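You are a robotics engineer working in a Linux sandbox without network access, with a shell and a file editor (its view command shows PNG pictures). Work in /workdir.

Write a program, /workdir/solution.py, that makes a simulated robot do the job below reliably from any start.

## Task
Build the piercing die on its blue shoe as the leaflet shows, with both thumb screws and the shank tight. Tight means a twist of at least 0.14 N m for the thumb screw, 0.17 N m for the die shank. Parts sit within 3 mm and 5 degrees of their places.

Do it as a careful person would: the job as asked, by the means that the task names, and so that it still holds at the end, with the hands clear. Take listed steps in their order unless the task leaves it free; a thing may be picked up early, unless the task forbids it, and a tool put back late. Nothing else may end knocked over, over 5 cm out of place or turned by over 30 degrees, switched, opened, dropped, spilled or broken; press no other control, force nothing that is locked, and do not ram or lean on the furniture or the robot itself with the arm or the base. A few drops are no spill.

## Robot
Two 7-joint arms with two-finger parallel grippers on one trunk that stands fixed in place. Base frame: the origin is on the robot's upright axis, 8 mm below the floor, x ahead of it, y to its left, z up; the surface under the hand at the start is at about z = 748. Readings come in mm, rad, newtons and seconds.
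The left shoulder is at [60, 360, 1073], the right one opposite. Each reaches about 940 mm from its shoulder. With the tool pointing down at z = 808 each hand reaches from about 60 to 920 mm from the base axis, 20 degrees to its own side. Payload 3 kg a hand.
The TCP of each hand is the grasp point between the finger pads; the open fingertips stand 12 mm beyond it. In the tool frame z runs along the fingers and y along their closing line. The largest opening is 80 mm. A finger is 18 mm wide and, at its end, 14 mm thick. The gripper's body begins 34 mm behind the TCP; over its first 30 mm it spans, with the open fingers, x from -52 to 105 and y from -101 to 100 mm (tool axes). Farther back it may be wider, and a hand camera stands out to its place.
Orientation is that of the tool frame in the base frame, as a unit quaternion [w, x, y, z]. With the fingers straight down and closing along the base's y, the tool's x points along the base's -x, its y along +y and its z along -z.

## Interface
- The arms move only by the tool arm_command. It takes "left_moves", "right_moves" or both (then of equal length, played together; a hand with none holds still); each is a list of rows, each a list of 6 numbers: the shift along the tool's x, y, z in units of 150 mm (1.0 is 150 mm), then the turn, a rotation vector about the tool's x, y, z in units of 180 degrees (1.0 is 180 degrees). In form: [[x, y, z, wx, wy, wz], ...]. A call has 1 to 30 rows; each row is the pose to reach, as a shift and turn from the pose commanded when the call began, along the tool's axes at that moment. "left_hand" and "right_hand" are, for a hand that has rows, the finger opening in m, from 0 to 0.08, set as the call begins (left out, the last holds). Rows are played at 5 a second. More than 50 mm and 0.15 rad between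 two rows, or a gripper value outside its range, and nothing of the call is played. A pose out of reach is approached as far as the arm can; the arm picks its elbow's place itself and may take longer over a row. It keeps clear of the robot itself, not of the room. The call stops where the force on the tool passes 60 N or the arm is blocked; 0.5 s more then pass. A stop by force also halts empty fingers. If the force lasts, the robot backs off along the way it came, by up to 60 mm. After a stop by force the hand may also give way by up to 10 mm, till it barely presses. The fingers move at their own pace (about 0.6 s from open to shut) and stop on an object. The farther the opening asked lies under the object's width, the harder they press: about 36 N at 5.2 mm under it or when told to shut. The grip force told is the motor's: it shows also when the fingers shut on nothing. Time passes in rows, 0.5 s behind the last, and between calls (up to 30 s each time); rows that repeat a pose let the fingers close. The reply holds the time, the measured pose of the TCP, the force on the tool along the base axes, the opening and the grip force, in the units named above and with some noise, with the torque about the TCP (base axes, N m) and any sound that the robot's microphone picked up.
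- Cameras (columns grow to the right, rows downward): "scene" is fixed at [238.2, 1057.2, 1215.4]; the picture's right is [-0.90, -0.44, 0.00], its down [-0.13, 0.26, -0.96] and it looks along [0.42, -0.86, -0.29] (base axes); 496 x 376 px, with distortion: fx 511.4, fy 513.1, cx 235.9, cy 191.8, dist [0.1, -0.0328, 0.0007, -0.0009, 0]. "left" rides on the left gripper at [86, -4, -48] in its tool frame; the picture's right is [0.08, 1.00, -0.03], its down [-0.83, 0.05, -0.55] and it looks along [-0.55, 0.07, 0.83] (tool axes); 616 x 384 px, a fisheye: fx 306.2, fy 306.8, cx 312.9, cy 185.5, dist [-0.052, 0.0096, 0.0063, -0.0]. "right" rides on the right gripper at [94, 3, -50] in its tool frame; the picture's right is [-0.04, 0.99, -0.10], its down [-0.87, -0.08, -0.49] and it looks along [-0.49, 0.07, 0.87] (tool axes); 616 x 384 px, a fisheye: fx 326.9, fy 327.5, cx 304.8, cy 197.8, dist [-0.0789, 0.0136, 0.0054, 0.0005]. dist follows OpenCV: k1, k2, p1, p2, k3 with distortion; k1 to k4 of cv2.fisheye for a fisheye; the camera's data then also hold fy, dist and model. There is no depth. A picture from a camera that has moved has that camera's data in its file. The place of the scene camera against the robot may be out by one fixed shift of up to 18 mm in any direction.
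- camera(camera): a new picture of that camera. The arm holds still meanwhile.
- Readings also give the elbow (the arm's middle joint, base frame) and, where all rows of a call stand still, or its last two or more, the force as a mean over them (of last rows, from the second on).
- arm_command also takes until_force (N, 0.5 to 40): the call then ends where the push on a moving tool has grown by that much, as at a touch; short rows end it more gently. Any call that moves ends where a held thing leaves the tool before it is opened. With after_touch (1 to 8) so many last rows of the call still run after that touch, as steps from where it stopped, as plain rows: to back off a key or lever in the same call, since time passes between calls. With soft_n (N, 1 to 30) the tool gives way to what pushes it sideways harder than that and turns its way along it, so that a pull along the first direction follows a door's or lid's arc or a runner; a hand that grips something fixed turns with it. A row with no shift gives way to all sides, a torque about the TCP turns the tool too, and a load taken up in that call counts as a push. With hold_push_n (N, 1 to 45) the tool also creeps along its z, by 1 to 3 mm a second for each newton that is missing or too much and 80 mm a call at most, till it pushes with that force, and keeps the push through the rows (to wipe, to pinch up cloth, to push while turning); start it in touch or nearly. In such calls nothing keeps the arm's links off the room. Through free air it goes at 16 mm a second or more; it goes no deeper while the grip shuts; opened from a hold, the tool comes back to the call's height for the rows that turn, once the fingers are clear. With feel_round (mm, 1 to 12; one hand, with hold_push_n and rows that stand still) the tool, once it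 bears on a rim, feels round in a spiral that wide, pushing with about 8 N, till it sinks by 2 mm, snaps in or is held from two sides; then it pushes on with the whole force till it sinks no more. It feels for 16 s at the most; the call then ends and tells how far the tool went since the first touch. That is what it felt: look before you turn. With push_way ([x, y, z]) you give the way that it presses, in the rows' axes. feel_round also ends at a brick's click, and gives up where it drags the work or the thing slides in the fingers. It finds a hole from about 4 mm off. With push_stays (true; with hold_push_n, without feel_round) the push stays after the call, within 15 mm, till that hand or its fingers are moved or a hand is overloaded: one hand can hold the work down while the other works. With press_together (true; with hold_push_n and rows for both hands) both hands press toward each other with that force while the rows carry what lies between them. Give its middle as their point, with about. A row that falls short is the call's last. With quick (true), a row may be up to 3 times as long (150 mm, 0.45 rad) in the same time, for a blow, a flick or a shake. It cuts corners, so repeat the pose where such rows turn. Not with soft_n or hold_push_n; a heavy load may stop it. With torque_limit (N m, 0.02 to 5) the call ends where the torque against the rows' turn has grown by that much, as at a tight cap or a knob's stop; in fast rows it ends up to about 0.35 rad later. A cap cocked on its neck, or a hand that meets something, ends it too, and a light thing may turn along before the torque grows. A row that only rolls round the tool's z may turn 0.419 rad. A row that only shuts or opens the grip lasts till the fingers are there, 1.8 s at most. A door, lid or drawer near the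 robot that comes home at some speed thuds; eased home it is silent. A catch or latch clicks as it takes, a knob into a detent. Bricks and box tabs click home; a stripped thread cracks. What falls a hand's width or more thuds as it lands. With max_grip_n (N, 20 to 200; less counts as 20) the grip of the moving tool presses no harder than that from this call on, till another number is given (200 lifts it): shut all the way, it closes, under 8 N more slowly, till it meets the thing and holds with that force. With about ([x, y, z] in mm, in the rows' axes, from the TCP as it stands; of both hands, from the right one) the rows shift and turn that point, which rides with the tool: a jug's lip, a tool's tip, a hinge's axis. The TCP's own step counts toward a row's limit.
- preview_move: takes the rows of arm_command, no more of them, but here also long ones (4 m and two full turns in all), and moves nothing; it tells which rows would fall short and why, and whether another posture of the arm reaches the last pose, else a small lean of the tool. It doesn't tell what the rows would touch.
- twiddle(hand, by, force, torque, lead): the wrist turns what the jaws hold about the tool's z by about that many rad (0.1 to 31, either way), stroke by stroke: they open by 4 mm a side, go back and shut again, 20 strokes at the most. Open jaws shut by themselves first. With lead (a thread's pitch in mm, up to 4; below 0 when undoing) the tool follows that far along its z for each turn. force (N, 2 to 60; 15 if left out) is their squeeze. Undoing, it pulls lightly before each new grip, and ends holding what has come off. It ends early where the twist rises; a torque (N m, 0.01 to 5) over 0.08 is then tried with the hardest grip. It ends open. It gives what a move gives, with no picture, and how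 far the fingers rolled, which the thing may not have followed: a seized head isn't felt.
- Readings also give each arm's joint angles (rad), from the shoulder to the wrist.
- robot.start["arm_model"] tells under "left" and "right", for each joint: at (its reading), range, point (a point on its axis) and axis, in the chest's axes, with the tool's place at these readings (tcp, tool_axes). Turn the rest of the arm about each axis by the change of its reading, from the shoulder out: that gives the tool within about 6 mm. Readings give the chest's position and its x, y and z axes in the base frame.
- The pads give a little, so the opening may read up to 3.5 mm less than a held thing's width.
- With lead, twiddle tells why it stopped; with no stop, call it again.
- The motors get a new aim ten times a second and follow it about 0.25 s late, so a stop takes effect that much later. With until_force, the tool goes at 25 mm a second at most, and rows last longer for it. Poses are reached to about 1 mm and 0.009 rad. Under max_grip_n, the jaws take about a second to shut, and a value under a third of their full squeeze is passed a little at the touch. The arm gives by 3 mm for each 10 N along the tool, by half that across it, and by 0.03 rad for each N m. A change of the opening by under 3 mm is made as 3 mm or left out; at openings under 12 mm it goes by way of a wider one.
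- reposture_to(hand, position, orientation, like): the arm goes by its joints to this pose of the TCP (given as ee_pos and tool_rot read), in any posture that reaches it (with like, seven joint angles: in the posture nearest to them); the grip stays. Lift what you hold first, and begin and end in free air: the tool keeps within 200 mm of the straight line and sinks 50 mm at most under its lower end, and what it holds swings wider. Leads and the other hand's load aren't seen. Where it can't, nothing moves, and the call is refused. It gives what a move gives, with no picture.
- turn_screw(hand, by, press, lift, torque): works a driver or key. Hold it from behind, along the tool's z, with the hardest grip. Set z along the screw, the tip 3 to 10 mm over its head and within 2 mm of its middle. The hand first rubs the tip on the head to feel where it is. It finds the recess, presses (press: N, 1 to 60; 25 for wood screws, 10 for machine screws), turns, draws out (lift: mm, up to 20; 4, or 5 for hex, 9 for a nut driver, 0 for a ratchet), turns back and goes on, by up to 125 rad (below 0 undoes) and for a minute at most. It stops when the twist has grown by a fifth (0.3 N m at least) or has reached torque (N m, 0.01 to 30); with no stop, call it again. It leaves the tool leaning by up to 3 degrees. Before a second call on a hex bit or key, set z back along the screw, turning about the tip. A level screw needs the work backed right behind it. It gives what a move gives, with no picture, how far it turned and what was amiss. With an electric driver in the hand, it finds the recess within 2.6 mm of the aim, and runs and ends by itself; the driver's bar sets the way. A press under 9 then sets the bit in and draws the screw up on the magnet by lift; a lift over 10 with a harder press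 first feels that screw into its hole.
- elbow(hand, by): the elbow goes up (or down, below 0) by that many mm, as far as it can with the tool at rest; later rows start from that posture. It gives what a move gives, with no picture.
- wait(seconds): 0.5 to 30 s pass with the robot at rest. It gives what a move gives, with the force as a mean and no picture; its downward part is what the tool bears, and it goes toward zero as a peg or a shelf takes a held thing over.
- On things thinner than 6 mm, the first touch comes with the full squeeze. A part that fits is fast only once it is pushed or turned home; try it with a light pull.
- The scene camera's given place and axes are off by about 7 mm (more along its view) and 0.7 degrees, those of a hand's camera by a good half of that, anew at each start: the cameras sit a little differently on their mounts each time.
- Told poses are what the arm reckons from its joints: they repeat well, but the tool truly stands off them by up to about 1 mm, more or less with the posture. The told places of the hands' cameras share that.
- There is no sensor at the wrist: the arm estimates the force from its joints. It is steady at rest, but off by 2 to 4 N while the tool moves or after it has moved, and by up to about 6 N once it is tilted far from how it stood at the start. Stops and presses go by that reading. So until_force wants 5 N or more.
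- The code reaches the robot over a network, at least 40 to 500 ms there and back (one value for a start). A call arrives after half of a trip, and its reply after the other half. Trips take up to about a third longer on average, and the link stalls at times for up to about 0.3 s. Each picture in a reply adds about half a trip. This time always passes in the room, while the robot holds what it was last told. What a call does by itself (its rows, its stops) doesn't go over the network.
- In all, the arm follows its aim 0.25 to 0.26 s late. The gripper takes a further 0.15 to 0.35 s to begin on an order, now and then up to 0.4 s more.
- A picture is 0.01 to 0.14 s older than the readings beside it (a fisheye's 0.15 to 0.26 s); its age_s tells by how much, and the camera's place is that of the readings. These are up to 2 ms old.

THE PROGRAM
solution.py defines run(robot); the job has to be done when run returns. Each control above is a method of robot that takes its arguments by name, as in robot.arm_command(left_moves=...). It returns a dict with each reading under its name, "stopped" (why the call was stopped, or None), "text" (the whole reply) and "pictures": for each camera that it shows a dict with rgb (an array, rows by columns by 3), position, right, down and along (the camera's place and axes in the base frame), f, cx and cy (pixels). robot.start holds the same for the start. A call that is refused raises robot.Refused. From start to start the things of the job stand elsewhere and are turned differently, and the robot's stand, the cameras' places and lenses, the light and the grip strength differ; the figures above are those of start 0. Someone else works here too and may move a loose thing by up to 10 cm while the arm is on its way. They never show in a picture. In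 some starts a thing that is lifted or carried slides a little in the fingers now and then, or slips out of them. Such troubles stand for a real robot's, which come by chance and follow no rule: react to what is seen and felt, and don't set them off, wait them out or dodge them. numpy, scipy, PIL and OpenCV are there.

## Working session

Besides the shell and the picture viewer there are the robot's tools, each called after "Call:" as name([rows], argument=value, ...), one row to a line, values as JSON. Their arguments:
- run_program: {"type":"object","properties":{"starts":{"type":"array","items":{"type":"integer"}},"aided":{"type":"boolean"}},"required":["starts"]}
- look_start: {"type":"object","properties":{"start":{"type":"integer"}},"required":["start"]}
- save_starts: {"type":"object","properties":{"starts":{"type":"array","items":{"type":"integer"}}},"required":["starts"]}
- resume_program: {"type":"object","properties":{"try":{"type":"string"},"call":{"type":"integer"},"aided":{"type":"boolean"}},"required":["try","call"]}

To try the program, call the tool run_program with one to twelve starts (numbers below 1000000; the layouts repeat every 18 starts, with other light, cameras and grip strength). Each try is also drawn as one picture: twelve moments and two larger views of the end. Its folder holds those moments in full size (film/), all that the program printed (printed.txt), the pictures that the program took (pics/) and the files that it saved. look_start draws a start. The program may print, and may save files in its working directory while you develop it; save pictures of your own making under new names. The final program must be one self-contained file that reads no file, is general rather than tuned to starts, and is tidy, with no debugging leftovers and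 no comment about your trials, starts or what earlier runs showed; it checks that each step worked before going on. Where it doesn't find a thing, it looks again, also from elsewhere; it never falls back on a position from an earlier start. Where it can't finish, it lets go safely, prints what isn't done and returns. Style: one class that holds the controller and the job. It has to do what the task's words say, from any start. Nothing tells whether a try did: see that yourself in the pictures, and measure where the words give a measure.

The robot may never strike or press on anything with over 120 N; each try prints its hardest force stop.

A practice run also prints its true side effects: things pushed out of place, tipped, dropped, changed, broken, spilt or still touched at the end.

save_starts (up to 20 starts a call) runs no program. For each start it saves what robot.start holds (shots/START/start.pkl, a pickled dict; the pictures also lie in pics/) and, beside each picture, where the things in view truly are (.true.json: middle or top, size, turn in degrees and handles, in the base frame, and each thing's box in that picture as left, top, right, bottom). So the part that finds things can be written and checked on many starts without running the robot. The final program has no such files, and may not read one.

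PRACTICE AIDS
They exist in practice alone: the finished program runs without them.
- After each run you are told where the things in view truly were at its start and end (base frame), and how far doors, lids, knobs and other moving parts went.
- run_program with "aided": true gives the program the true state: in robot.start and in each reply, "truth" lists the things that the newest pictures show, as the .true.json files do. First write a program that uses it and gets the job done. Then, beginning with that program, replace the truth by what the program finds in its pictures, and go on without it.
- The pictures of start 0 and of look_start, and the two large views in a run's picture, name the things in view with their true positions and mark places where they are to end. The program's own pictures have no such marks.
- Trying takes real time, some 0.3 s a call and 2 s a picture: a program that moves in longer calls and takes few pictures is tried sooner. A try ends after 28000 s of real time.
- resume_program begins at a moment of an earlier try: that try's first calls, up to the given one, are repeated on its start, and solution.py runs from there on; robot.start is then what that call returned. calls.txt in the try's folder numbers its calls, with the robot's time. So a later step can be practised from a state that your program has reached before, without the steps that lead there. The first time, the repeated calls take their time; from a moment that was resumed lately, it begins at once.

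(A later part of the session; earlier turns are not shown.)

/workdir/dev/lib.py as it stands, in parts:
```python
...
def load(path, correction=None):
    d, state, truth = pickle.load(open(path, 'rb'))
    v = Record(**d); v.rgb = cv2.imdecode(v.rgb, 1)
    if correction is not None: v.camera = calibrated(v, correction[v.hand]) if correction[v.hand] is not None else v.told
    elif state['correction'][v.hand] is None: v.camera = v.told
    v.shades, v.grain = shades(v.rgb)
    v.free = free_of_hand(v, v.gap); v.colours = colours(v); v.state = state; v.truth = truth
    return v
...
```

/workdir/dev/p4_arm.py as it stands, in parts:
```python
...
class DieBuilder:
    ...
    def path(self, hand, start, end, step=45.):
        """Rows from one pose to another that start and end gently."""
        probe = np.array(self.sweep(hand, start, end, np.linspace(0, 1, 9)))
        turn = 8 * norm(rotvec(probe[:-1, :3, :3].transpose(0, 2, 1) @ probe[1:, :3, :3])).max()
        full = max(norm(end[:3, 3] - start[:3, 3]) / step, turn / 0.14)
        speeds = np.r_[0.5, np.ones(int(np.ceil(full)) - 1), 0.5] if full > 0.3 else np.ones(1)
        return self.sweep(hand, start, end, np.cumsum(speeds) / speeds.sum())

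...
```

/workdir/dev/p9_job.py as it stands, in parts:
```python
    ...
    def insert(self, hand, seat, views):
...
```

```bash
cd /workdir; cat dev/debug.py; for s in 195 197 192 187; do echo == $s; grep -aE " X | tw |MEM|FAILURE|Traceback" runs/021_start$s/*.txt -h | cut -c1-330; done; ls runs/021_start195
```

```text
# ======== debug harness (not in the final file)
import pickle, time, traceback
np.set_printoptions(precision=2, suppress=True, linewidth=200)
_LOG = open('log.txt', 'w'); _T0 = time.time()
def _fmt(a):
    if isinstance(a, (float, np.floating)): return f'{a:.3f}'
    return str(a)
def _note(self, *a):
    print(f'[{self.robot.n} t{self.reading["time"]:.0f} r{time.time()-_T0:.0f}]', *map(_fmt, a), file=_LOG, flush=True)
DieBuilder.note = _note
class Spy:
    def __init__(s, robot):
        s.r = robot; s.start = robot.start; s.Refused = robot.Refused; s.n = 0; s.truth = robot.start.get('truth')
        s.f = open('trace.txt', 'w')
    def __getattr__(s, name):
        def call(**kw):
            r = getattr(s.r, name)(**kw); s.n += 1
            if 'truth' in r: s.truth = r['truth']
            if isinstance(s.truth, dict): s.truth = s.truth.get('things')
            h = kw.get('hand') or ('left' if 'left_moves' in kw else 'right')
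            o = {k: (len(v) if k.endswith('moves') else v) for k, v in kw.items()}
            extra = [l for l in r['text'].split('\n') if l.split(':')[0] not in s.start and 'joints allow' not in l and 'mean force' not in l and 'so far' not in l]
            st = '' if name in ('camera', 'preview_move') else f"t{r['time']} {r[h+'_ee_pos']} F{r[h+'_contact_force']} M{r[h+'_moment']} gap {r[h+'_finger_gap']} {r[h+'_gripper_force']} q7 {r[h+'_joint angles'][6]}"
            print(s.n, name, o, st, ' | '.join(e[:230] for e in extra), file=s.f, flush=True)
            return r
        return call
_picture = DieBuilder.picture
def _pic(self, hand):
    v = _picture(self, hand); v.n = self.robot.n
    import os; os.makedirs('v', exist_ok=True)
    state = {k: x for k, x in vars(self).items() if k not in ('robot', 'latest')}
    d = {k: x for k, x in vars(v).items() if k not in ('free', 'shades', 'colours')}
    d['rgb'] = cv2.imencode('.png', v.rgb)[1]
    pickle.dump((d, state, self.robot.truth), open(f'v/{v.n:04d}.pkl', 'wb'))
    return v
DieBuilder.picture = _pic

def _checkpoint(self, name):
    import os; os.makedirs('c', exist_ok=True)
    state = {k: x for k, x in vars(self).items() if k not in ('robot', 'latest')}
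    pickle.dump((self.robot.n, state), open(f'c/{self.robot.n:04d}.pkl', 'wb'))
    self.note('CHECKPOINT', name)
DieBuilder.checkpoint = _checkpoint
def _restore(robot, blob):
    import base64, zlib
    n, state = pickle.loads(zlib.decompress(base64.b64decode(blob)))
    b = DieBuilder.__new__(DieBuilder); vars(b).update(state)
    b.robot = Spy(robot); b.robot.n = n; b.robot.start = state['reading']; b.latest = {}
    for h in HANDS: b.picture(h)
    return b
RESUME = None
def _spy_on(self, hand, seat):
    self.picture(hand)
    return [(t['name'][:5], t['centre'][:2], round(t['foot_top_z'][1] - seat.part.pose[2, 3], 1), t['yaw']) for t in self.robot.truth or [] if (seat.kind in t['name'] and norm(np.array(t['centre'][:2]) - seat.part.pose[:2, 3]) < 15) or seat.base in t['name']]
DieBuilder.spy_on = _spy_on
== 195
[449 t797 r967] tw {'by': 31, 'force': 20, 'torque': 0.1} [-0.16 -0.09  5.24] None 19.024 7 [('strip', [712.0, 53.0], np.float64(-16.6), 148.0)]
[452 t870 r1128] tw {'by': 31, 'force': 20, 'torque': 0.1} [-0.26 -0.69  4.34] the twist at the wrist rose to the torque asked for 15.149 7 [('strip', [711.0, 53.0], np.float64(-16.6), 148.0)]
[455 t873 r1131] X rundown [('strip', [711.0, 53.0], np.float64(-16.6), 148.0)]
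[473 t892 r1178] X roll 5 0.030 0.220 stopped in row 6 (right hand): the torque grew by the amount asked; the commanded pose is now the measured one 0.129 35.300 -0.113 -0.023
[477 t903 r1182] X after [('strip', [712.0, 53.0], np.float64(-16.6), 148.0)]
[495 t923 r1232] X roll 5 0.030 0.350 None 0.441 35.000 0.075 0.013
[499 t934 r1237] X after [('strip', [712.0, 53.0], np.float64(-16.6), 148.0)]
[519 t955 r1284] X roll 1 0.030 0.350 None 0.443 35.000 0.030 -0.030
[523 t965 r1289] X after [('strip', [711.0, 53.0], np.float64(-16.6), 148.0)]
[541 t981 r1332] X roll 1 0.100 0.450 None 0.363 34.800 0.157 0.002
[545 t992 r1338] X after [('strip', [712.0, 53.0], np.float64(-16.6), 148.0)]
[552 t1008 r1360] tw {'by': 1.5, 'force': 60, 'torque': 0.3} [ 0.34 -0.09  6.34] None 1.501 2 [('strip', [712.0, 53.0], np.float64(-16.6), 148.0)]
[555 t1011 r1363] X twiddle [('strip', [712.0, 53.0], np.float64(-16.6), 148.0)]
[591 t1074 r1423] MEM 674
== 197
[329 t698 r644] FAILURE the button is no longer where it was
[550 t1205 r1263] tw {'by': 31, 'force': 20, 'torque': 0.1} [-0.89  0.6   3.8 ] None 17.628 7 [('strip', [641.0, -79.0], np.float64(-16.6), 101.0)]
[553 t1270 r1395] tw {'by': 31, 'force': 20, 'torque': 0.1} [-0.89  0.4   2.9 ] the twist at the wrist rose to the torque asked for 11.990 6 [('strip', [641.0, -79.0], np.float64(-16.6), 101.0)]
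[556 t1274 r1398] X rundown [('strip', [641.0, -79.0], np.float64(-16.6), 101.0)]
[574 t1296 r1452] X roll 5 0.030 0.220 stopped in row 3 (left hand): the torque grew by the amount asked; the commanded pose is now the measured one -0.021 45.600 0.053 0.015
[578 t1310 r1458] X after [('strip', [641.0, -79.0], np.float64(-16.6), 101.0)]
[599 t1336 r1528] X roll 5 0.030 0.350 stopped in row 10 (left hand): the torque grew by the amount asked; the commanded pose is now the measured one -0.225 46.100 -0.033 0.008
[603 t1351 r1534] X after [('strip', [641.0, -79.0], np.float64(-16.6), 101.0)]
[623 t1375 r1588] X roll 1 0.030 0.350 stopped in row 3 (left hand): the torque grew by the amount asked; the commanded pose is now the measured one -0.044 46.200 -0.013 0.032
[627 t1389 r1594] X after [('strip', [641.0, -79.0], np.float64(-16.6), 101.0)]
[645 t1410 r1650] X roll 1 0.100 0.450 None -0.358 46.400 0.228 0.103
[649 t1424 r1657] X after [('strip', [641.0, -79.0], np.float64(-16.6), 101.0)]
[656 t1446 r1687] tw {'by': 1.5, 'force': 60, 'torque': 0.3} [0.21 0.5  4.9 ] the twist at the wrist rose to the torque asked for 0.017 2 [('strip', [641.0, -79.0], np.float64(-16.6), 101.0)]
[659 t1451 r1690] X twiddle [('strip', [641.0, -79.0], np.float64(-16.6), 101.0)]
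[715 t1562 r1797] MEM 619
== 192
[143 t259 r276] FAILURE the die plate is still in the way
[530 t998 r1166] tw {'by': 31, 'force': 20, 'torque': 0.1} [ 0.48 -0.29  1.86] None 19.722 7 [('strip', [620.0, -112.0], np.float64(-17.4), -122.0), ('thumb', [649.0, -96.0], np.float64(1.6), 128.0)]
[533 t1060 r1273] tw {'by': 31, 'force': 20, 'torque': 0.1} [ 0.38 -0.29  3.46] the twist at the wrist rose to the torque asked for 11.275 6 [('strip', [620.0, -112.0], np.float64(-17.4), -122.0), ('thumb', [649.0, -96.0], np.float64(-0.4), 171.0)]
[536 t1063 r1276] X rundown [('strip', [620.0, -112.0], np.float64(-17.4), -122.0), ('thumb', [649.0, -96.0], np.float64(-0.4), 171.0)]
[555 t1084 r1322] X roll 5 0.030 0.220 stopped in row 5 (left hand): the torque grew by the amount asked; the commanded pose is now the measured one -0.093 36.100 0.030 0.073
[559 t1096 r1327] X after [('strip', [620.0, -112.0], np.float64(-17.4), -122.0), ('thumb', [649.0, -96.0], np.float64(-0.4), 166.0)]
[577 t1115 r1377] X roll 5 0.030 0.350 stopped in row 10 (left hand): the torque grew by the amount asked; the commanded pose is now the measured one -0.269 35.600 -0.257 -0.058
[581 t1126 r1381] X after [('strip', [620.0, -112.0], np.float64(-17.4), -122.0), ('thumb', [649.0, -96.0], np.float64(-0.4), 151.0)]
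[599 t1142 r1418] X roll 1 0.030 0.350 stopped in row 3 (left hand): the torque grew by the amount asked; the commanded pose is now the measured one -0.021 35.800 -0.408 -0.253
[603 t1154 r1423] X after [('strip', [620.0, -111.0], np.float64(-17.4), -122.0), ('thumb', [649.0, -96.0], np.float64(-0.4), 150.0)]
[621 t1171 r1463] X roll 1 0.100 0.450 None -0.386 36.000 0.430 0.087
[625 t1182 r1467] X after [('strip', [618.0, -107.0], np.float64(-17.4), -130.0), ('thumb', [649.0, -96.0], np.float64(-0.4), 127.0)]
[632 t1204 r1497] tw {'by': 1.5, 'force': 60, 'torque': 0.3} [0.48 0.41 5.36] the twist at the wrist rose to the torque asked for 0.367 2 [('strip', [618.0, -107.0], np.float64(-17.4), -131.0), ('thumb', [649.0, -96.0], np.float64(-0.4), 124.0)]
[635 t1208 r1500] X twiddle [('strip', [618.0, -107.0], np.float64(-17.4), -131.0), ('thumb', [649.0, -96.0], np.float64(-0.4), 124.0)]
[685 t1294 r1577] MEM 685
== 187
[454 t799 r966] tw {'by': 31, 'force': 20, 'torque': 0.1} [-0.68  0.39  3.42] None 18.151 7 [('strip', [656.0, -19.0], np.float64(-16.3), -46.0), ('thumb', [647.0, 11.0], np.float64(1.7), 123.0)]
[457 t866 r1101] tw {'by': 31, 'force': 20, 'torque': 0.1} [-0.28 -0.41  3.72] the twist at the wrist rose to the torque asked for 13.073 7 [('strip', [656.0, -19.0], np.float64(-16.3), -46.0), ('thumb', [647.0, 11.0], np.float64(-0.3), 82.0)]
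[460 t869 r1104] X rundown [('strip', [656.0, -19.0], np.float64(-16.3), -46.0), ('thumb', [647.0, 11.0], np.float64(-0.3), 82.0)]
[478 t889 r1155] X roll 5 0.030 0.220 stopped in row 12 (left hand): the torque grew by the amount asked; the commanded pose is now the measured one -0.288 38.000 -0.102 -0.023
[482 t900 r1159] X after [('strip', [656.0, -19.0], np.float64(-16.3), -46.0), ('thumb', [647.0, 11.0], np.float64(-0.3), 67.0)]
[500 t920 r1212] X roll 5 0.030 0.350 None -0.417 37.600 0.122 0.090
[504 t932 r1219] X after [('strip', [656.0, -19.0], np.float64(-16.3), -46.0), ('thumb', [648.0, 11.0], np.float64(-0.3), 61.0)]
[525 t955 r1272] X roll 1 0.030 0.350 None -0.421 38.000 0.177 0.040
[529 t966 r1276] X after [('strip', [656.0, -19.0], np.float64(-16.3), -46.0), ('thumb', [647.0, 11.0], np.float64(-0.3), 55.0)]
[547 t982 r1320] X roll 1 0.100 0.450 None -0.352 37.600 0.075 -0.042
[551 t993 r1325] X after [('strip', [656.0, -19.0], np.float64(-16.3), -46.0), ('thumb', [648.0, 11.0], np.float64(-0.3), 54.0)]
[560 t1015 r1354] tw {'by': 1.5, 'force': 60, 'torque': 0.3} [0.02 0.69 4.12] the twist at the wrist rose to the torque asked for 0.035 2 [('strip', [656.0, -19.0], np.float64(-16.3), -46.0), ('thumb', [648.0, 11.0], np.float64(-0.3), 54.0)]
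[563 t1018 r1357] X twiddle [('strip', [656.0, -19.0], np.float64(-16.3), -46.0), ('thumb', [648.0, 11.0], np.float64(-0.3), 54.0)]
[628 t1132 r1476] MEM 546
c
calls.txt
film
film.png
log.txt
pics
printed.txt
solution.py
trace.txt
v
```

```bash
cd /workdir; for s in 190 183 180 193; do echo == $s; grep -aE " X | tw |MEM|FAILURE|Traceback" runs/021_start$s/*.txt -h | sed -e 's/np.float64//g; s/the torque grew by the amount asked; the commanded pose is now the measured one//; s/the twist at the wrist rose to the torque asked for/ROSE/' | cut -c1-230; done; sed -n '455,500p' runs/021_start187/trace.txt | cut -c1-330; grep -a twiddle runs/021_start187/trace.txt | cut -c1-900
```

```text
== 190
[279 t500 r498] FAILURE the button is no longer where it was
[499 t934 r1123] tw {'by': 31, 'force': 20, 'torque': 0.1} [0.3  0.54 1.95] None 19.024 7 [('strip', [682.0, -19.0], (-17.3), -52.0), ('thumb', [676.0, 14.0], (1.7), -145.0)]
[502 t1006 r1251] tw {'by': 31, 'force': 20, 'torque': 0.1} [0.9  0.14 2.05] ROSE 14.696 7 [('strip', [682.0, -19.0], (-17.3), -52.0), ('thumb', [677.0, 14.0], (-0.3), 76.0)]
[505 t1010 r1254] X rundown [('strip', [682.0, -19.0], (-17.3), -52.0), ('thumb', [677.0, 14.0], (-0.3), 76.0)]
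[524 t1029 r1301] X roll 5 0.030 0.220 stopped in row 4 (right hand):  0.089 66.500 0.080 0.100
[528 t1041 r1307] X after [('strip', [681.0, -18.0], (-17.3), -52.0), ('thumb', [676.0, 15.0], (-0.3), 71.0)]
[549 t1063 r1365] X roll 5 0.030 0.350 stopped in row 9 (right hand):  0.202 66.100 0.072 0.068
[553 t1074 r1370] X after [('strip', [681.0, -18.0], (-17.3), -52.0), ('thumb', [676.0, 15.0], (-0.3), 58.0)]
[571 t1093 r1424] X roll 1 0.030 0.350 stopped in row 11 (right hand):  0.255 66.200 -0.178 -0.030
[575 t1105 r1429] X after [('strip', [681.0, -18.0], (-17.3), -52.0), ('thumb', [676.0, 15.0], (-0.3), 53.0)]
[593 t1122 r1476] X roll 1 0.100 0.450 None 0.355 65.600 0.203 0.000
[597 t1134 r1481] X after [('strip', [681.0, -18.0], (-17.3), -52.0), ('thumb', [676.0, 15.0], (-0.3), 48.0)]
[604 t1153 r1509] tw {'by': 1.5, 'force': 60, 'torque': 0.3} [-0.1  -0.06  6.15] ROSE 0.035 2 [('strip', [681.0, -18.0], (-17.3), -52.0), ('thumb', [676.0, 15.0], (-0.3), 46.0)]
[607 t1156 r1512] X twiddle [('strip', [681.0, -18.0], (-17.3), -52.0), ('thumb', [676.0, 15.0], (-0.3), 46.0)]
[657 t1248 r1600] MEM 636
== 183
[512 t827 r925] FAILURE the right arm does not reach [ 497. -530.  811.]
[559 t956 r1117] tw {'by': 31, 'force': 20, 'torque': 0.1} [-1.22  0.24  3.  ] None 20.246 7 [('strip', [619.0, -105.0], (-16.1), -97.0)]
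[562 t1015 r1230] tw {'by': 31, 'force': 20, 'torque': 0.1} [-1.32  0.14  3.8 ] ROSE 11.275 6 [('strip', [619.0, -105.0], (-16.1), -97.0)]
[565 t1018 r1233] X rundown [('strip', [619.0, -105.0], (-16.1), -97.0)]
[583 t1039 r1286] X roll 5 0.030 0.220 None 0.450 66.700 -0.177 -0.320
[587 t1050 r1292] X after [('strip', [619.0, -105.0], (-16.1), -97.0)]
[606 t1066 r1338] X roll 5 0.030 0.350 stopped in row 3 (right hand):  0.032 65.900 -0.093 0.010
[610 t1077 r1343] X after [('strip', [620.0, -104.0], (-16.1), -97.0)]
[628 t1092 r1388] X roll 1 0.030 0.350 stopped in row 4 (right hand):  0.049 66.000 -0.028 0.067
[632 t1102 r1393] X after [('strip', [620.0, -104.0], (-16.1), -97.0)]
[650 t1117 r1438] X roll 1 0.100 0.450 stopped in row 3 (right hand):  0.199 65.900 0.035 0.213
[654 t1127 r1443] X after [('strip', [620.0, -104.0], (-16.1), -97.0)]
[662 t1148 r1474] tw {'by': 1.5, 'force': 60, 'torque': 0.3} [ 0.38 -0.16  4.5 ] ROSE 0.017 2 [('strip', [620.0, -104.0], (-16.1), -97.0)]
[665 t1151 r1476] X twiddle [('strip', [620.0, -104.0], (-16.1), -97.0)]
[728 t1247 r1586] MEM 709
== 180
[444 t907 r950] FAILURE the stripper slipped out of the fingers
[527 t1118 r1251] tw {'by': 31, 'force': 20, 'torque': 0.1} [ 0.04 -0.1   2.18] None 19.722 7 [('strip', [692.0, -6.0], (-16.3), -74.0), ('thumb', [699.0, 26.0], (1.7), 140.0)]
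[530 t1179 r1374] tw {'by': 31, 'force': 20, 'torque': 0.1} [0.04 0.   3.88] ROSE 9.669 6 [('strip', [692.0, -6.0], (-16.3), -74.0), ('thumb', [699.0, 26.0], (-0.3), -78.0)]
[533 t1183 r1378] X rundown [('strip', [692.0, -6.0], (-16.3), -74.0), ('thumb', [699.0, 26.0], (-0.3), -78.0)]
[551 t1205 r1431] X roll 5 0.030 0.220 stopped in row 3 (left hand):  -0.019 57.900 -0.135 -0.158
[555 t1218 r1437] X after [('strip', [692.0, -6.0], (-16.3), -74.0), ('thumb', [699.0, 26.0], (-0.3), -80.0)]
[573 t1240 r1494] X roll 5 0.030 0.350 stopped in row 11 (left hand):  -0.248 57.900 -0.207 0.118
[577 t1253 r1500] X after [('strip', [692.0, -6.0], (-16.3), -74.0), ('thumb', [699.0, 26.0], (-0.3), -94.0)]
[595 t1273 r1547] X roll 1 0.030 0.350 stopped in row 3 (left hand):  -0.061 58.100 0.147 0.132
[599 t1286 r1552] X after [('strip', [692.0, -6.0], (-16.3), -74.0), ('thumb', [699.0, 26.0], (-0.3), -98.0)]
[617 t1307 r1604] X roll 1 0.100 0.450 None -0.343 58.000 0.160 -0.180
[621 t1321 r1610] X after [('strip', [692.0, -6.0], (-16.3), -74.0), ('thumb', [699.0, 26.0], (-0.3), -120.0)]
[628 t1342 r1636] tw {'by': 1.5, 'force': 60, 'torque': 0.3} [ 0.14 -0.1   4.68] ROSE 0.017 2 [('strip', [692.0, -6.0], (-16.3), -74.0), ('thumb', [699.0, 26.0], (-0.3), -120.0)]
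[631 t1347 r1640] X twiddle [('strip', [692.0, -6.0], (-16.3), -74.0), ('thumb', [699.0, 26.0], (-0.3), -120.0)]
[682 t1456 r1736] MEM 772
== 193
[120 t258 r277] FAILURE the fingers did not get the screw
[528 t1070 r1209] tw {'by': 31, 'force': 20, 'torque': 0.1} [-0.05  0.84  0.54] None 20.595 7 [('strip', [616.0, -134.0], (-16.6), 80.0), ('thumb', [635.0, -110.0], (1.4), 100.0)]
[531 t1142 r1337] tw {'by': 31, 'force': 20, 'torque': 0.1} [-0.85  0.24  2.84] ROSE 14.085 7 [('strip', [615.0, -134.0], (-16.6), 81.0), ('thumb', [634.0, -110.0], (-0.6), -11.0)]
[534 t1147 r1340] X rundown [('strip', [615.0, -134.0], (-16.6), 81.0), ('thumb', [634.0, -110.0], (-0.6), -11.0)]
[555 t1172 r1390] X roll 5 0.030 0.220 stopped in row 3 (right hand):  0.017 41.500 -0.032 -0.027
[559 t1184 r1395] X after [('strip', [615.0, -134.0], (-16.6), 80.0), ('thumb', [634.0, -110.0], (-0.6), -12.0)]
[578 t1205 r1445] X roll 5 0.030 0.350 stopped in row 9 (right hand):  0.215 42.100 0.023 0.077
[582 t1218 r1451] X after [('strip', [615.0, -134.0], (-16.6), 80.0), ('thumb', [634.0, -110.0], (-0.6), -26.0)]
[603 t1240 r1508] X roll 1 0.030 0.350 stopped in row 3 (right hand):  0.055 41.900 -0.028 -0.008
[607 t1253 r1516] X after [('strip', [615.0, -135.0], (-16.6), 80.0), ('thumb', [634.0, -111.0], (-0.6), -28.0)]
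[625 t1271 r1562] X roll 1 0.100 0.450 stopped in row 3 (right hand):  0.094 42.800 0.045 0.142
[629 t1284 r1568] X after [('strip', [615.0, -134.0], (-16.6), 80.0), ('thumb', [635.0, -110.0], (-0.6), -33.0)]
[636 t1306 r1595] tw {'by': 1.5, 'force': 60, 'torque': 0.3} [ 0.25 -0.26  4.84] ROSE 0.017 2 [('strip', [615.0, -134.0], (-16.6), 80.0), ('thumb', [635.0, -110.0], (-0.6), -36.0)]
[639 t1309 r1598] X twiddle [('strip', [615.0, -134.0], (-16.6), 80.0), ('thumb', [635.0, -110.0], (-0.6), -36.0)]
[688 t1395 r1688] MEM 689
455 arm_command {'left_moves': 1, 'until_force': 10} t800.1 [646.8, 11.6, 802.1] F[-2.0, 1.1, -0.6] M[-0.11, -0.07, -0.17] gap 32.0 0.1 q7 -3.405 
456 twiddle {'hand': 'left', 'lead': np.float64(0.9493171499862895), 'by': 31, 'force': 20, 'torque': 0.1} t866.1 [647.5, 10.7, 801.0] F[-0.8, 0.7, 0.1] M[-0.07, 0.1, -0.06] gap 32.0 0.1 q7 -0.182 fingers rolled: 13.073 | strokes: 7
457 camera {'camera': 'left'}  taken
458 arm_command {'left_moves': 4} t868.0 [646.9, 10.8, 840.8] F[-0.6, 1.9, -2.1] M[-0.2, 0.1, -0.05] gap 32.0 0.1 q7 -0.187 
459 arm_command {'left_moves': 1, 'left_hand': 0.08} t869.4 [647.0, 11.0, 840.9] F[-0.6, 2.0, -2.0] M[-0.21, 0.09, -0.05] gap 80.0 0.0 q7 -0.187 
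460 camera {'camera': 'left'}  taken
461 preview_move {'left_moves': 12}  every row is in reach
462 arm_command {'left_moves': 15} t873.4 [647.4, 10.8, 832.4] F[-2.6, 1.4, -1.3] M[-0.04, -0.09, -0.05] gap 80.0 0.1 q7 -1.183 
463 arm_command {'left_moves': 1, 'left_hand': 0.030884977299698368} t874.8 [647.4, 10.7, 832.4] F[-2.6, 1.4, -1.3] M[-0.02, -0.09, -0.05] gap 30.5 0.1 q7 -1.183 
464 arm_command {'left_moves': 5, 'until_force': 10} t876.9 [647.6, 11.2, 802.6] F[-1.8, 1.4, -0.1] M[-0.14, -0.02, 0.09] gap 30.5 0.1 q7 -1.173 
465 arm_command {'left_moves': 1, 'left_hand': 0.0} t878.1 [647.2, 11.5, 802.7] F[-3.9, 1.7, 0.1] M[-0.2, -0.19, 0.04] gap 19.2 37.8 q7 -1.173 
466 wait {'seconds': 0.5} t879.2 [408.9, -569.9, 1021.1] F[1.4, 0.6, 0.5] M[-0.03, -0.11, 0.03] gap 80.0 0.1 q7 -0.501 
467 wait {'seconds': 0.5} t880.3 [408.9, -569.9, 1021.1] F[1.3, 0.6, 0.5] M[-0.02, -0.12, 0.04] gap 80.0 0.1 q7 -0.501 
468 wait {'seconds': 0.5} t881.5 [408.9, -569.9, 1021.1] F[1.3, 0.6, 0.6] M[-0.02, -0.12, 0.03] gap 80.0 0.1 q7 -0.501 
469 wait {'seconds': 0.5} t882.6 [408.9, -569.9, 1021.1] F[1.3, 0.6, 0.6] M[-0.03, -0.12, 0.04] gap 80.0 0.0 q7 -0.501 
470 wait {'seconds': 0.5} t883.7 [408.9, -569.9, 1021.1] F[1.4, 0.6, 0.6] M[-0.02, -0.11, 0.03] gap 80.0 0.1 q7 -0.501 
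471 wait {'seconds': 0.5} t884.8 [408.9, -569.9, 1021.1] F[1.4, 0.5, 0.5] M[-0.01, -0.11, 0.03] gap 80.0 0.0 q7 -0.501 
472 arm_command {'left_moves': 16, 'torque_limit': 0.22} t888.6 [647.3, 11.4, 803.0] F[-1.6, 2.0, 0.4] M[-0.12, 0.13, -0.05] gap 19.2 38.0 q7 -1.461 stopped in row 12 (left hand): the torque grew by the amount asked; the commanded pose is now the measured one
473 wait {'seconds': 0.5} t889.8 [408.9, -569.9, 1021.0] F[1.3, 0.6, 0.5] M[-0.02, -0.11, 0.04] gap 80.0 0.0 q7 -0.501 
474 wait {'seconds': 0.5} t890.9 [408.9, -569.9, 1021.0] F[1.3, 0.6, 0.5] M[-0.02, -0.11, 0.03] gap 80.0 0.2 q7 -0.501 
475 wait {'seconds': 0.5} t892.0 [408.9, -569.9, 1021.0] F[1.4, 0.5, 0.4] M[-0.01, -0.11, 0.03] gap 80.0 0.0 q7 -0.501 
476 wait {'seconds': 0.5} t893.1 [408.9, -569.9, 1021.0] F[1.2, 0.6, 0.4] M[-0.02, -0.12, 0.03] gap 80.0 0.0 q7 -0.501 
477 wait {'seconds': 0.5} t894.3 [408.9, -569.9, 1021.0] F[1.4, 0.6, 0.4] M[-0.01, -0.11, 0.03] gap 80.0 0.1 q7 -0.501 
478 wait {'seconds': 0.5} t895.4 [408.9, -569.9, 1021.0] F[1.4, 0.6, 0.4] M[-0.02, -0.11, 0.03] gap 80.0 0.0 q7 -0.501 
479 arm_command {'left_moves': 1, 'left_hand': 0.030884977299698368} t896.4 [647.2, 11.4, 803.0] F[-1.5, 1.2, -0.6] M[-0.2, -0.02, -0.01] gap 31.2 0.1 q7 -1.456 
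480 arm_command {'left_moves': 4} t897.9 [647.2, 11.3, 843.1] F[-2.7, 0.7, -2.4] M[-0.03, 0.03, -0.01] gap 31.2 0.0 q7 -1.47 
481 arm_command {'left_moves': 1, 'left_hand': 0.08} t899.5 [647.2, 11.3, 842.8] F[-2.7, 0.7, -2.4] M[-0.03, 0.03, -0.02] gap 79.5 0.1 q7 -1.47 
482 camera {'camera': 'left'}  taken
483 preview_move {'left_moves': 6}  every row is in reach
484 arm_command {'left_moves': 9} t902.3 [647.9, 11.0, 832.0] F[-2.1, 0.3, 0.0] M[-0.01, -0.05, -0.17] gap 79.5 0.0 q7 -1.185 
485 arm_command {'left_moves': 1, 'left_hand': 0.030884977299698368} t903.9 [647.9, 11.0, 832.1] F[-2.0, 0.4, 0.0] M[0.0, -0.04, -0.17] gap 30.8 0.0 q7 -1.185 
486 arm_command {'left_moves': 5, 'until_force': 10} t906.0 [647.9, 10.9, 802.2] F[-0.9, 2.8, -0.4] M[-0.15, 0.11, -0.1] gap 30.8 0.0 q7 -1.175 
487 arm_command {'left_moves': 1, 'left_hand': 0.0} t907.2 [647.5, 11.2, 802.0] F[-2.6, 3.3, -0.5] M[-0.14, 0.14, -0.06] gap 19.2 38.0 q7 -1.175 
488 wait {'seconds': 0.5} t908.3 [408.9, -569.9, 1021.1] F[2.0, 0.5, -0.6] M[0.02, -0.01, 0.02] gap 80.0 0.1 q7 -0.501 
489 wait {'seconds': 0.5} t909.4 [408.9, -569.9, 1021.1] F[2.0, 0.5, -0.6] M[0.02, 0.0, 0.01] gap 80.0 0.2 q7 -0.501 
490 wait {'seconds': 0.5} t910.5 [408.9, -569.9, 1021.1] F[2.1, 0.4, -0.6] M[0.03, 0.0, 0.02] gap 80.0 0.1 q7 -0.501 
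491 wait {'seconds': 0.5} t911.7 [408.9, -569.9, 1021.1] F[2.0, 0.4, -0.7] M[0.03, 0.0, 0.02] gap 80.0 0.1 q7 -0.501 
492 wait {'seconds': 0.5} t912.8 [408.8, -569.9, 1021.1] F[2.0, 0.5, -0.7] M[0.02, 0.0, 0.02] gap 80.0 0.2 q7 -0.501 
493 wait {'seconds': 0.5} t913.9 [408.8, -569.9, 1021.1] F[2.1, 0.4, -0.6] M[0.03, 0.01, 0.02] gap 80.0 0.0 q7 -0.501 
494 arm_command {'left_moves': 16, 'torque_limit': 0.35} t920.5 [647.6, 11.0, 803.3] F[-4.9, 4.2, 5.1] M[-0.27, -0.16, 0.06] gap 19.0 37.6 q7 -1.592 
495 wait {'seconds': 0.5} t921.8 [408.8, -569.9, 1021.1] F[2.0, 0.4, -0.6] M[0.03, 0.0, 0.01] gap 80.0 0.1 q7 -0.501 
496 wait {'seconds': 0.5} t922.9 [408.8, -569.9, 1021.1] F[1.9, 0.6, -0.5] M[0.01, -0.01, 0.01] gap 80.0 0.0 q7 -0.501 
497 wait {'seconds': 0.5} t924.1 [408.8, -569.9, 1021.1] F[2.0, 0.4, -0.6] M[0.03, -0.01, 0.01] gap 80.0 0.0 q7 -0.501 
498 wait {'seconds': 0.5} t925.2 [408.8, -569.9, 1021.1] F[1.9, 0.5, -0.5] M[0.01, -0.01, 0.01] gap 80.0 0.1 q7 -0.501 
499 wait {'seconds': 0.5} t926.3 [408.9, -569.9, 1021.1] F[2.0, 0.4, -0.7] M[0.03, 0.0, 0.01] gap 80.0 0.0 q7 -0.501 
500 wait {'seconds': 0.5} t927.4 [408.8, -569.9, 1021.1] F[1.9, 0.6, -0.6] M[0.02, 0.0, 0.01] gap 80.0 0.1 q7 -0.501 
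453 twiddle {'hand': 'left', 'lead': np.float64(0.9493171499862895), 'by': 31, 'force': 20, 'torque': 0.1} t799.1 [647.1, 11.5, 800.7] F[-2.0, 1.7, -0.3] M[-0.12, -0.03, -0.11] gap 32.0 0.0 q7 -3.405 fingers rolled: 18.151 | strokes: 7
456 twiddle {'hand': 'left', 'lead': np.float64(0.9493171499862895), 'by': 31, 'force': 20, 'torque': 0.1} t866.1 [647.5, 10.7, 801.0] F[-0.8, 0.7, 0.1] M[-0.07, 0.1, -0.06] gap 32.0 0.1 q7 -0.182 fingers rolled: 13.073 | strokes: 7
559 twiddle {'hand': 'left', 'lead': np.float64(0.9493171499862895), 'by': 1.5, 'force': 60, 'torque': 0.3} t1014.6 [647.8, 11.8, 801.4] F[-0.8, 1.4, -0.6] M[-0.11, 0.11, -0.13] gap 31.0 0.1 q7 -1.326 fingers rolled: 0.035 | strokes: 2
```

```bash
cd /workdir; grep -aE " tw " runs/020_start195/log.txt runs/020_start182/log.txt runs/020_start186/log.txt -h | sed -e 's/np.float64//g; s/the twist at the wrist rose to the torque asked for/ROSE/' | cut -c1-200; grep -aiE "sound|crack|thud|click" runs/021_*/trace.txt | cut -c1-100,200-420 | head -20; python - <<'E'
import pickle,glob,sys
sys.path.insert(0,'dev')
f=sorted(glob.glob('runs/021_start187/v/*.pkl'))[-8]
import types
d,s,t=pickle.load(open(f,'rb'))
print([x for x in t if 'thumb' in x['name']])
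E
```

```text
[448 t750 r1035] tw {'by': 31, 'force': 20, 'torque': 0.1} [-1.15 -0.52  2.66] None 17.802 7 [('strip', [710.0, 52.0], (-15.7), 151.0)]
[451 t813 r1136] tw {'by': 31, 'force': 20, 'torque': 0.1} [-1.05 -0.62  2.76] None 15.708 6 [('strip', [710.0, 52.0], (-15.7), 151.0)]
[454 t837 r1173] tw {'by': 31, 'force': 20, 'torque': 0.1} [-0.95 -0.42  4.56] ROSE 1.117 3 [('strip', [710.0, 52.0], (-15.7), 151.0)]
[457 t852 r1199] tw {'by': 0.5, 'force': 60, 'torque': 0.22} [-0.75 -0.52  4.46] None 0.506 2 [('strip', [710.0, 52.0], (-15.7), 151.0)]
[460 t866 r1218] tw {'by': 31, 'force': 20, 'torque': 0.1} [-0.85 -0.72  5.86] ROSE 0.035 2 [('strip', [710.0, 52.0], (-15.7), 151.0)]
[463 t882 r1244] tw {'by': 0.5, 'force': 60, 'torque': 0.22} [-1.15 -0.72  4.66] None 0.506 2 [('strip', [710.0, 52.0], (-15.7), 151.0)]
[466 t895 r1260] tw {'by': 31, 'force': 20, 'torque': 0.1} [-1.35 -0.62  4.56] ROSE 0.000 2 [('strip', [710.0, 52.0], (-15.7), 151.0)]
[469 t902 r1271] tw {'by': 0.5, 'force': 60, 'torque': 0.22} [-1.35 -0.52  4.56] None 0.506 1 [('strip', [710.0, 52.0], (-15.7), 151.0)]
[472 t925 r1300] tw {'by': 31, 'force': 20, 'torque': 0.1} [-1.05 -0.92  6.06] ROSE 0.035 2 [('strip', [710.0, 52.0], (-15.7), 151.0)]
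[475 t941 r1326] tw {'by': 0.5, 'force': 60, 'torque': 0.22} [-1.35 -0.72  5.96] None 0.506 2 [('strip', [710.0, 52.0], (-15.7), 151.0)]
[478 t954 r1345] tw {'by': 31, 'force': 20, 'torque': 0.1} [-1.55 -1.02  4.46] ROSE 0.035 2 [('strip', [710.0, 52.0], (-15.7), 151.0)]
[481 t970 r1369] tw {'by': 0.5, 'force': 60, 'torque': 0.22} [-2.15 -1.12  5.96] None 0.506 2 [('strip', [710.0, 52.0], (-15.7), 151.0)]
[484 t984 r1390] tw {'by': 31, 'force': 20, 'torque': 0.1} [-2.55 -0.92  6.06] ROSE 0.279 2 [('strip', [710.0, 52.0], (-15.7), 151.0)]
[487 t1000 r1414] tw {'by': 0.5, 'force': 60, 'torque': 0.22} [-2.05 -0.22  6.16] ROSE 0.262 2 [('strip', [710.0, 52.0], (-15.7), 151.0)]
[557 t1169 r1594] tw {'by': 31, 'force': 20, 'torque': 0.1} [0.73 0.44 4.42] None 16.755 6 [('strip', [711.0, 52.0], (-16.8), 152.0), ('thumb', [727.0, 26.0], (1.2), -76.0)]
[560 t1231 r1670] tw {'by': 31, 'force': 20, 'torque': 0.1} [1.23 0.34 4.42] None 15.708 6 [('strip', [711.0, 52.0], (-16.8), 152.0), ('thumb', [728.0, 26.0], (-0.8), 108.0)]
[563 t1256 r1706] tw {'by': 31, 'force': 20, 'torque': 0.1} [1.63 0.04 4.32] ROSE 1.937 3 [('strip', [711.0, 52.0], (-16.8), 152.0), ('thumb', [728.0, 27.0], (-1.8), -20.0)]
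[566 t1264 r1720] tw {'by': 0.5, 'force': 60, 'torque': 0.22} [1.33 0.14 6.22] None 0.506 1 [('strip', [711.0, 52.0], (-16.8), 152.0), ('thumb', [728.0, 26.0], (-1.8), -31.0)]
[569 t1277 r1741] tw {'by': 31, 'force': 20, 'torque': 0.1} [1.73 0.24 6.22] ROSE 0.017 2 [('strip', [711.0, 52.0], (-16.8), 152.0), ('thumb', [728.0, 27.0], (-1.8), -31.0)]
[572 t1292 r1770] tw {'by': 0.5, 'force': 60, 'torque': 0.22} [1.63 0.24 5.12] None 0.506 2 [('strip', [711.0, 52.0], (-16.8), 152.0), ('thumb', [728.0, 26.0], (-1.8), -39.0)]
[575 t1306 r1790] tw {'by': 31, 'force': 20, 'torque': 0.1} [1.73 0.14 5.42] ROSE 0.000 2 [('strip', [711.0, 52.0], (-16.8), 152.0), ('thumb', [728.0, 27.0], (-1.8), -39.0)]
[578 t1313 r1803] tw {'by': 0.5, 'force': 60, 'torque': 0.22} [ 1.93 -0.06  4.52] None 0.506 1 [('strip', [711.0, 52.0], (-16.8), 152.0), ('thumb', [728.0, 26.0], (-1.8), -40.0)]
[581 t1334 r1833] tw {'by': 31, 'force': 20, 'torque': 0.1} [1.83 0.34 6.02] ROSE 0.035 2 [('strip', [712.0, 52.0], (-16.8), 152.0), ('thumb', [728.0, 27.0], (-1.8), -40.0)]
[584 t1348 r1856] tw {'by': 0.5, 'force': 60, 'torque': 0.22} [ 1.93 -0.06  6.12] ROSE 0.035 2 [('strip', [712.0, 52.0], (-16.8), 152.0), ('thumb', [728.0, 27.0], (-1.8), -40.0)]
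[938 t1951 r2752] tw {'by': 31, 'force': 20, 'torque': 0.1} [ 0.68 -0.06  3.75] None 16.755 6 [('top p', [713.0, 52.0], (-36.9), -28.0)]
[941 t2012 r2906] tw {'by': 31, 'force': 20, 'torque': 0.1} [0.68 0.24 4.75] ROSE 9.495 6 [('top p', [713.0, 51.0], (-36.9), -28.0)]
[944 t2026 r2944] tw {'by': 0.5, 'force': 60, 'torque': 0.26} [0.58 0.24 4.95] ROSE 0.017 2 [('top p', [712.0, 51.0], (-36.9), -30.0)]
[411 t734 r1152] tw {'by': 31, 'force': 20, 'torque': 0.1} [-0.99  0.03  3.31] None 20.071 7 [('strip', [674.0, 60.0], (-15.3), 100.0)]
[414 t808 r1305] tw {'by': 31, 'force': 20, 'torque': 0.1} [-0.99 -0.57  4.21] ROSE 14.416 7 [('strip', [675.0, 60.0], (-15.3), 100.0)]
[417 t823 r1330] tw {'by': 0.5, 'force': 60, 'torque': 0.22} [-0.89 -0.67  5.31] ROSE 0.035 2 [('strip', [675.0, 60.0], (-15.3), 100.0)]
[486 t1001 r1532] tw {'by': 31, 'force': 20, 'torque': 0.1} [-1.   -0.05  0.73] None 16.755 6 [('strip', [675.0, 61.0], (-16.0), 99.0), ('thumb', [664.0, 31.0], (3.0), -37.0)]
[489 t1066 r1619] tw {'by': 31, 'force': 20, 'torque': 0.1} [-1.3  -1.05  1.23] None 15.708 6 [('strip', [675.0, 61.0], (-16.0), 99.0), ('thumb', [664.0, 31.0], (1.0), 142.0)]
[492 t1093 r1660] tw {'by': 31, 'force': 20, 'torque': 0.1} [-1.4  -0.25  5.23] ROSE 2.496 3 [('strip', [675.0, 61.0], (-16.0), 99.0), ('thumb', [664.0, 31.0], (0.0), -20.0)]
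[495 t1108 r1688] tw {'by': 0.5, 'force': 60, 'torque': 0.22} [-1.5  -0.15  5.13] ROSE 0.035 2 [('strip', [675.0, 61.0], (-16.0), 99.0), ('thumb', [664.0, 31.0], (0.0), -38.0)]
[858 t1718 r2583] tw {'by': 31, 'force': 20, 'torque': 0.1} [-0.99 -0.3   3.92] None 16.755 6 [('top p', [676.0, 62.0], (-37.4), 99.0)]
[861 t1757 r2697] tw {'by': 31, 'force': 20, 'torque': 0.1} [-0.79 -0.2   4.52] ROSE 5.445 4 [('top p', [675.0, 62.0], (-37.4), 101.0)]
[864 t1771 r2734] tw {'by': 0.5, 'force': 60, 'torque': 0.26} [-0.69 -0.5   4.42] ROSE 0.035 2 [('top p', [675.0, 62.0], (-37.4), 99.0)]
[492 t853 r1100] tw {'by': 31, 'force': 20, 'torque': 0.1} [-0.22  0.08  2.67] None 20.071 7 [('strip', [704.0, 61.0], (-16.0), 87.0), ('thumb', [721.0, 89.0], (2.0), 86.0)]
[495 t904 r1198] tw {'by': 31, 'force': 20, 'torque': 0.1} [-0.52 -0.02  3.77] ROSE 8.849 5 [('strip', [704.0, 61.0], (-16.0), 87.0)]
[498 t918 r1225] tw {'by': 0.5, 'force': 60, 'torque': 0.22} [-0.52  0.38  4.97] ROSE 0.017 2 [('strip', [704.0, 62.0], (-16.0), 87.0)]
[565 t1096 r1446] tw {'by': 31, 'force': 20, 'torque': 0.1} [-0.14  0.51  1.28] None 18.850 7 [('strip', [704.0, 62.0], (-16.0), 87.0), ('thumb', [686.0, 34.0], (2.0), 158.0)]
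[568 t1154 r1537] tw {'by': 31, 'force': 20, 'torque': 0.1} [-0.24  0.31  3.98] ROSE 9.913 6 [('strip', [704.0, 61.0], (-16.0), 87.0), ('thumb', [686.0, 34.0], (-0.0), -64.0)]
[571 t1168 r1559] tw {'by': 0.5, 'force': 60, 'torque': 0.22} [-0.04  0.61  4.88] ROSE 0.035 2 [('strip', [704.0, 61.0], (-16.0), 87.0), ('thumb', [686.0, 34.0], (-0.0), -74.0)]
[908 t1743 r2400] tw {'by': 31, 'force': 20, 'torque': 0.1} [-0.2   0.23  2.86] None 17.279 6 [('top p', [704.0, 62.0], (-39.6), 87.0)]
[911 t1796 r2563] tw {'by': 31, 'force': 20, 'torque': 0.1} [-0.8   0.03  3.36] ROSE 8.587 5 [('top p', [703.0, 63.0], (-39.6), 89.0)]
[914 t1811 r2603] tw {'by': 0.5, 'force': 60, 'torque': 0.26} [-0.7  -0.17  4.56] ROSE 0.017 2 [('top p', [703.0, 62.0], (-39.6), 86.0)]
[{'name': 'thumb screw', 'centre': [702.0, -24.0, 773.0], 'size': [21.0, 21.0, 48.0], 'yaw': 54.0, 'tilt': 0, 'foot_top_z': [750.0, 797.0]}]
```

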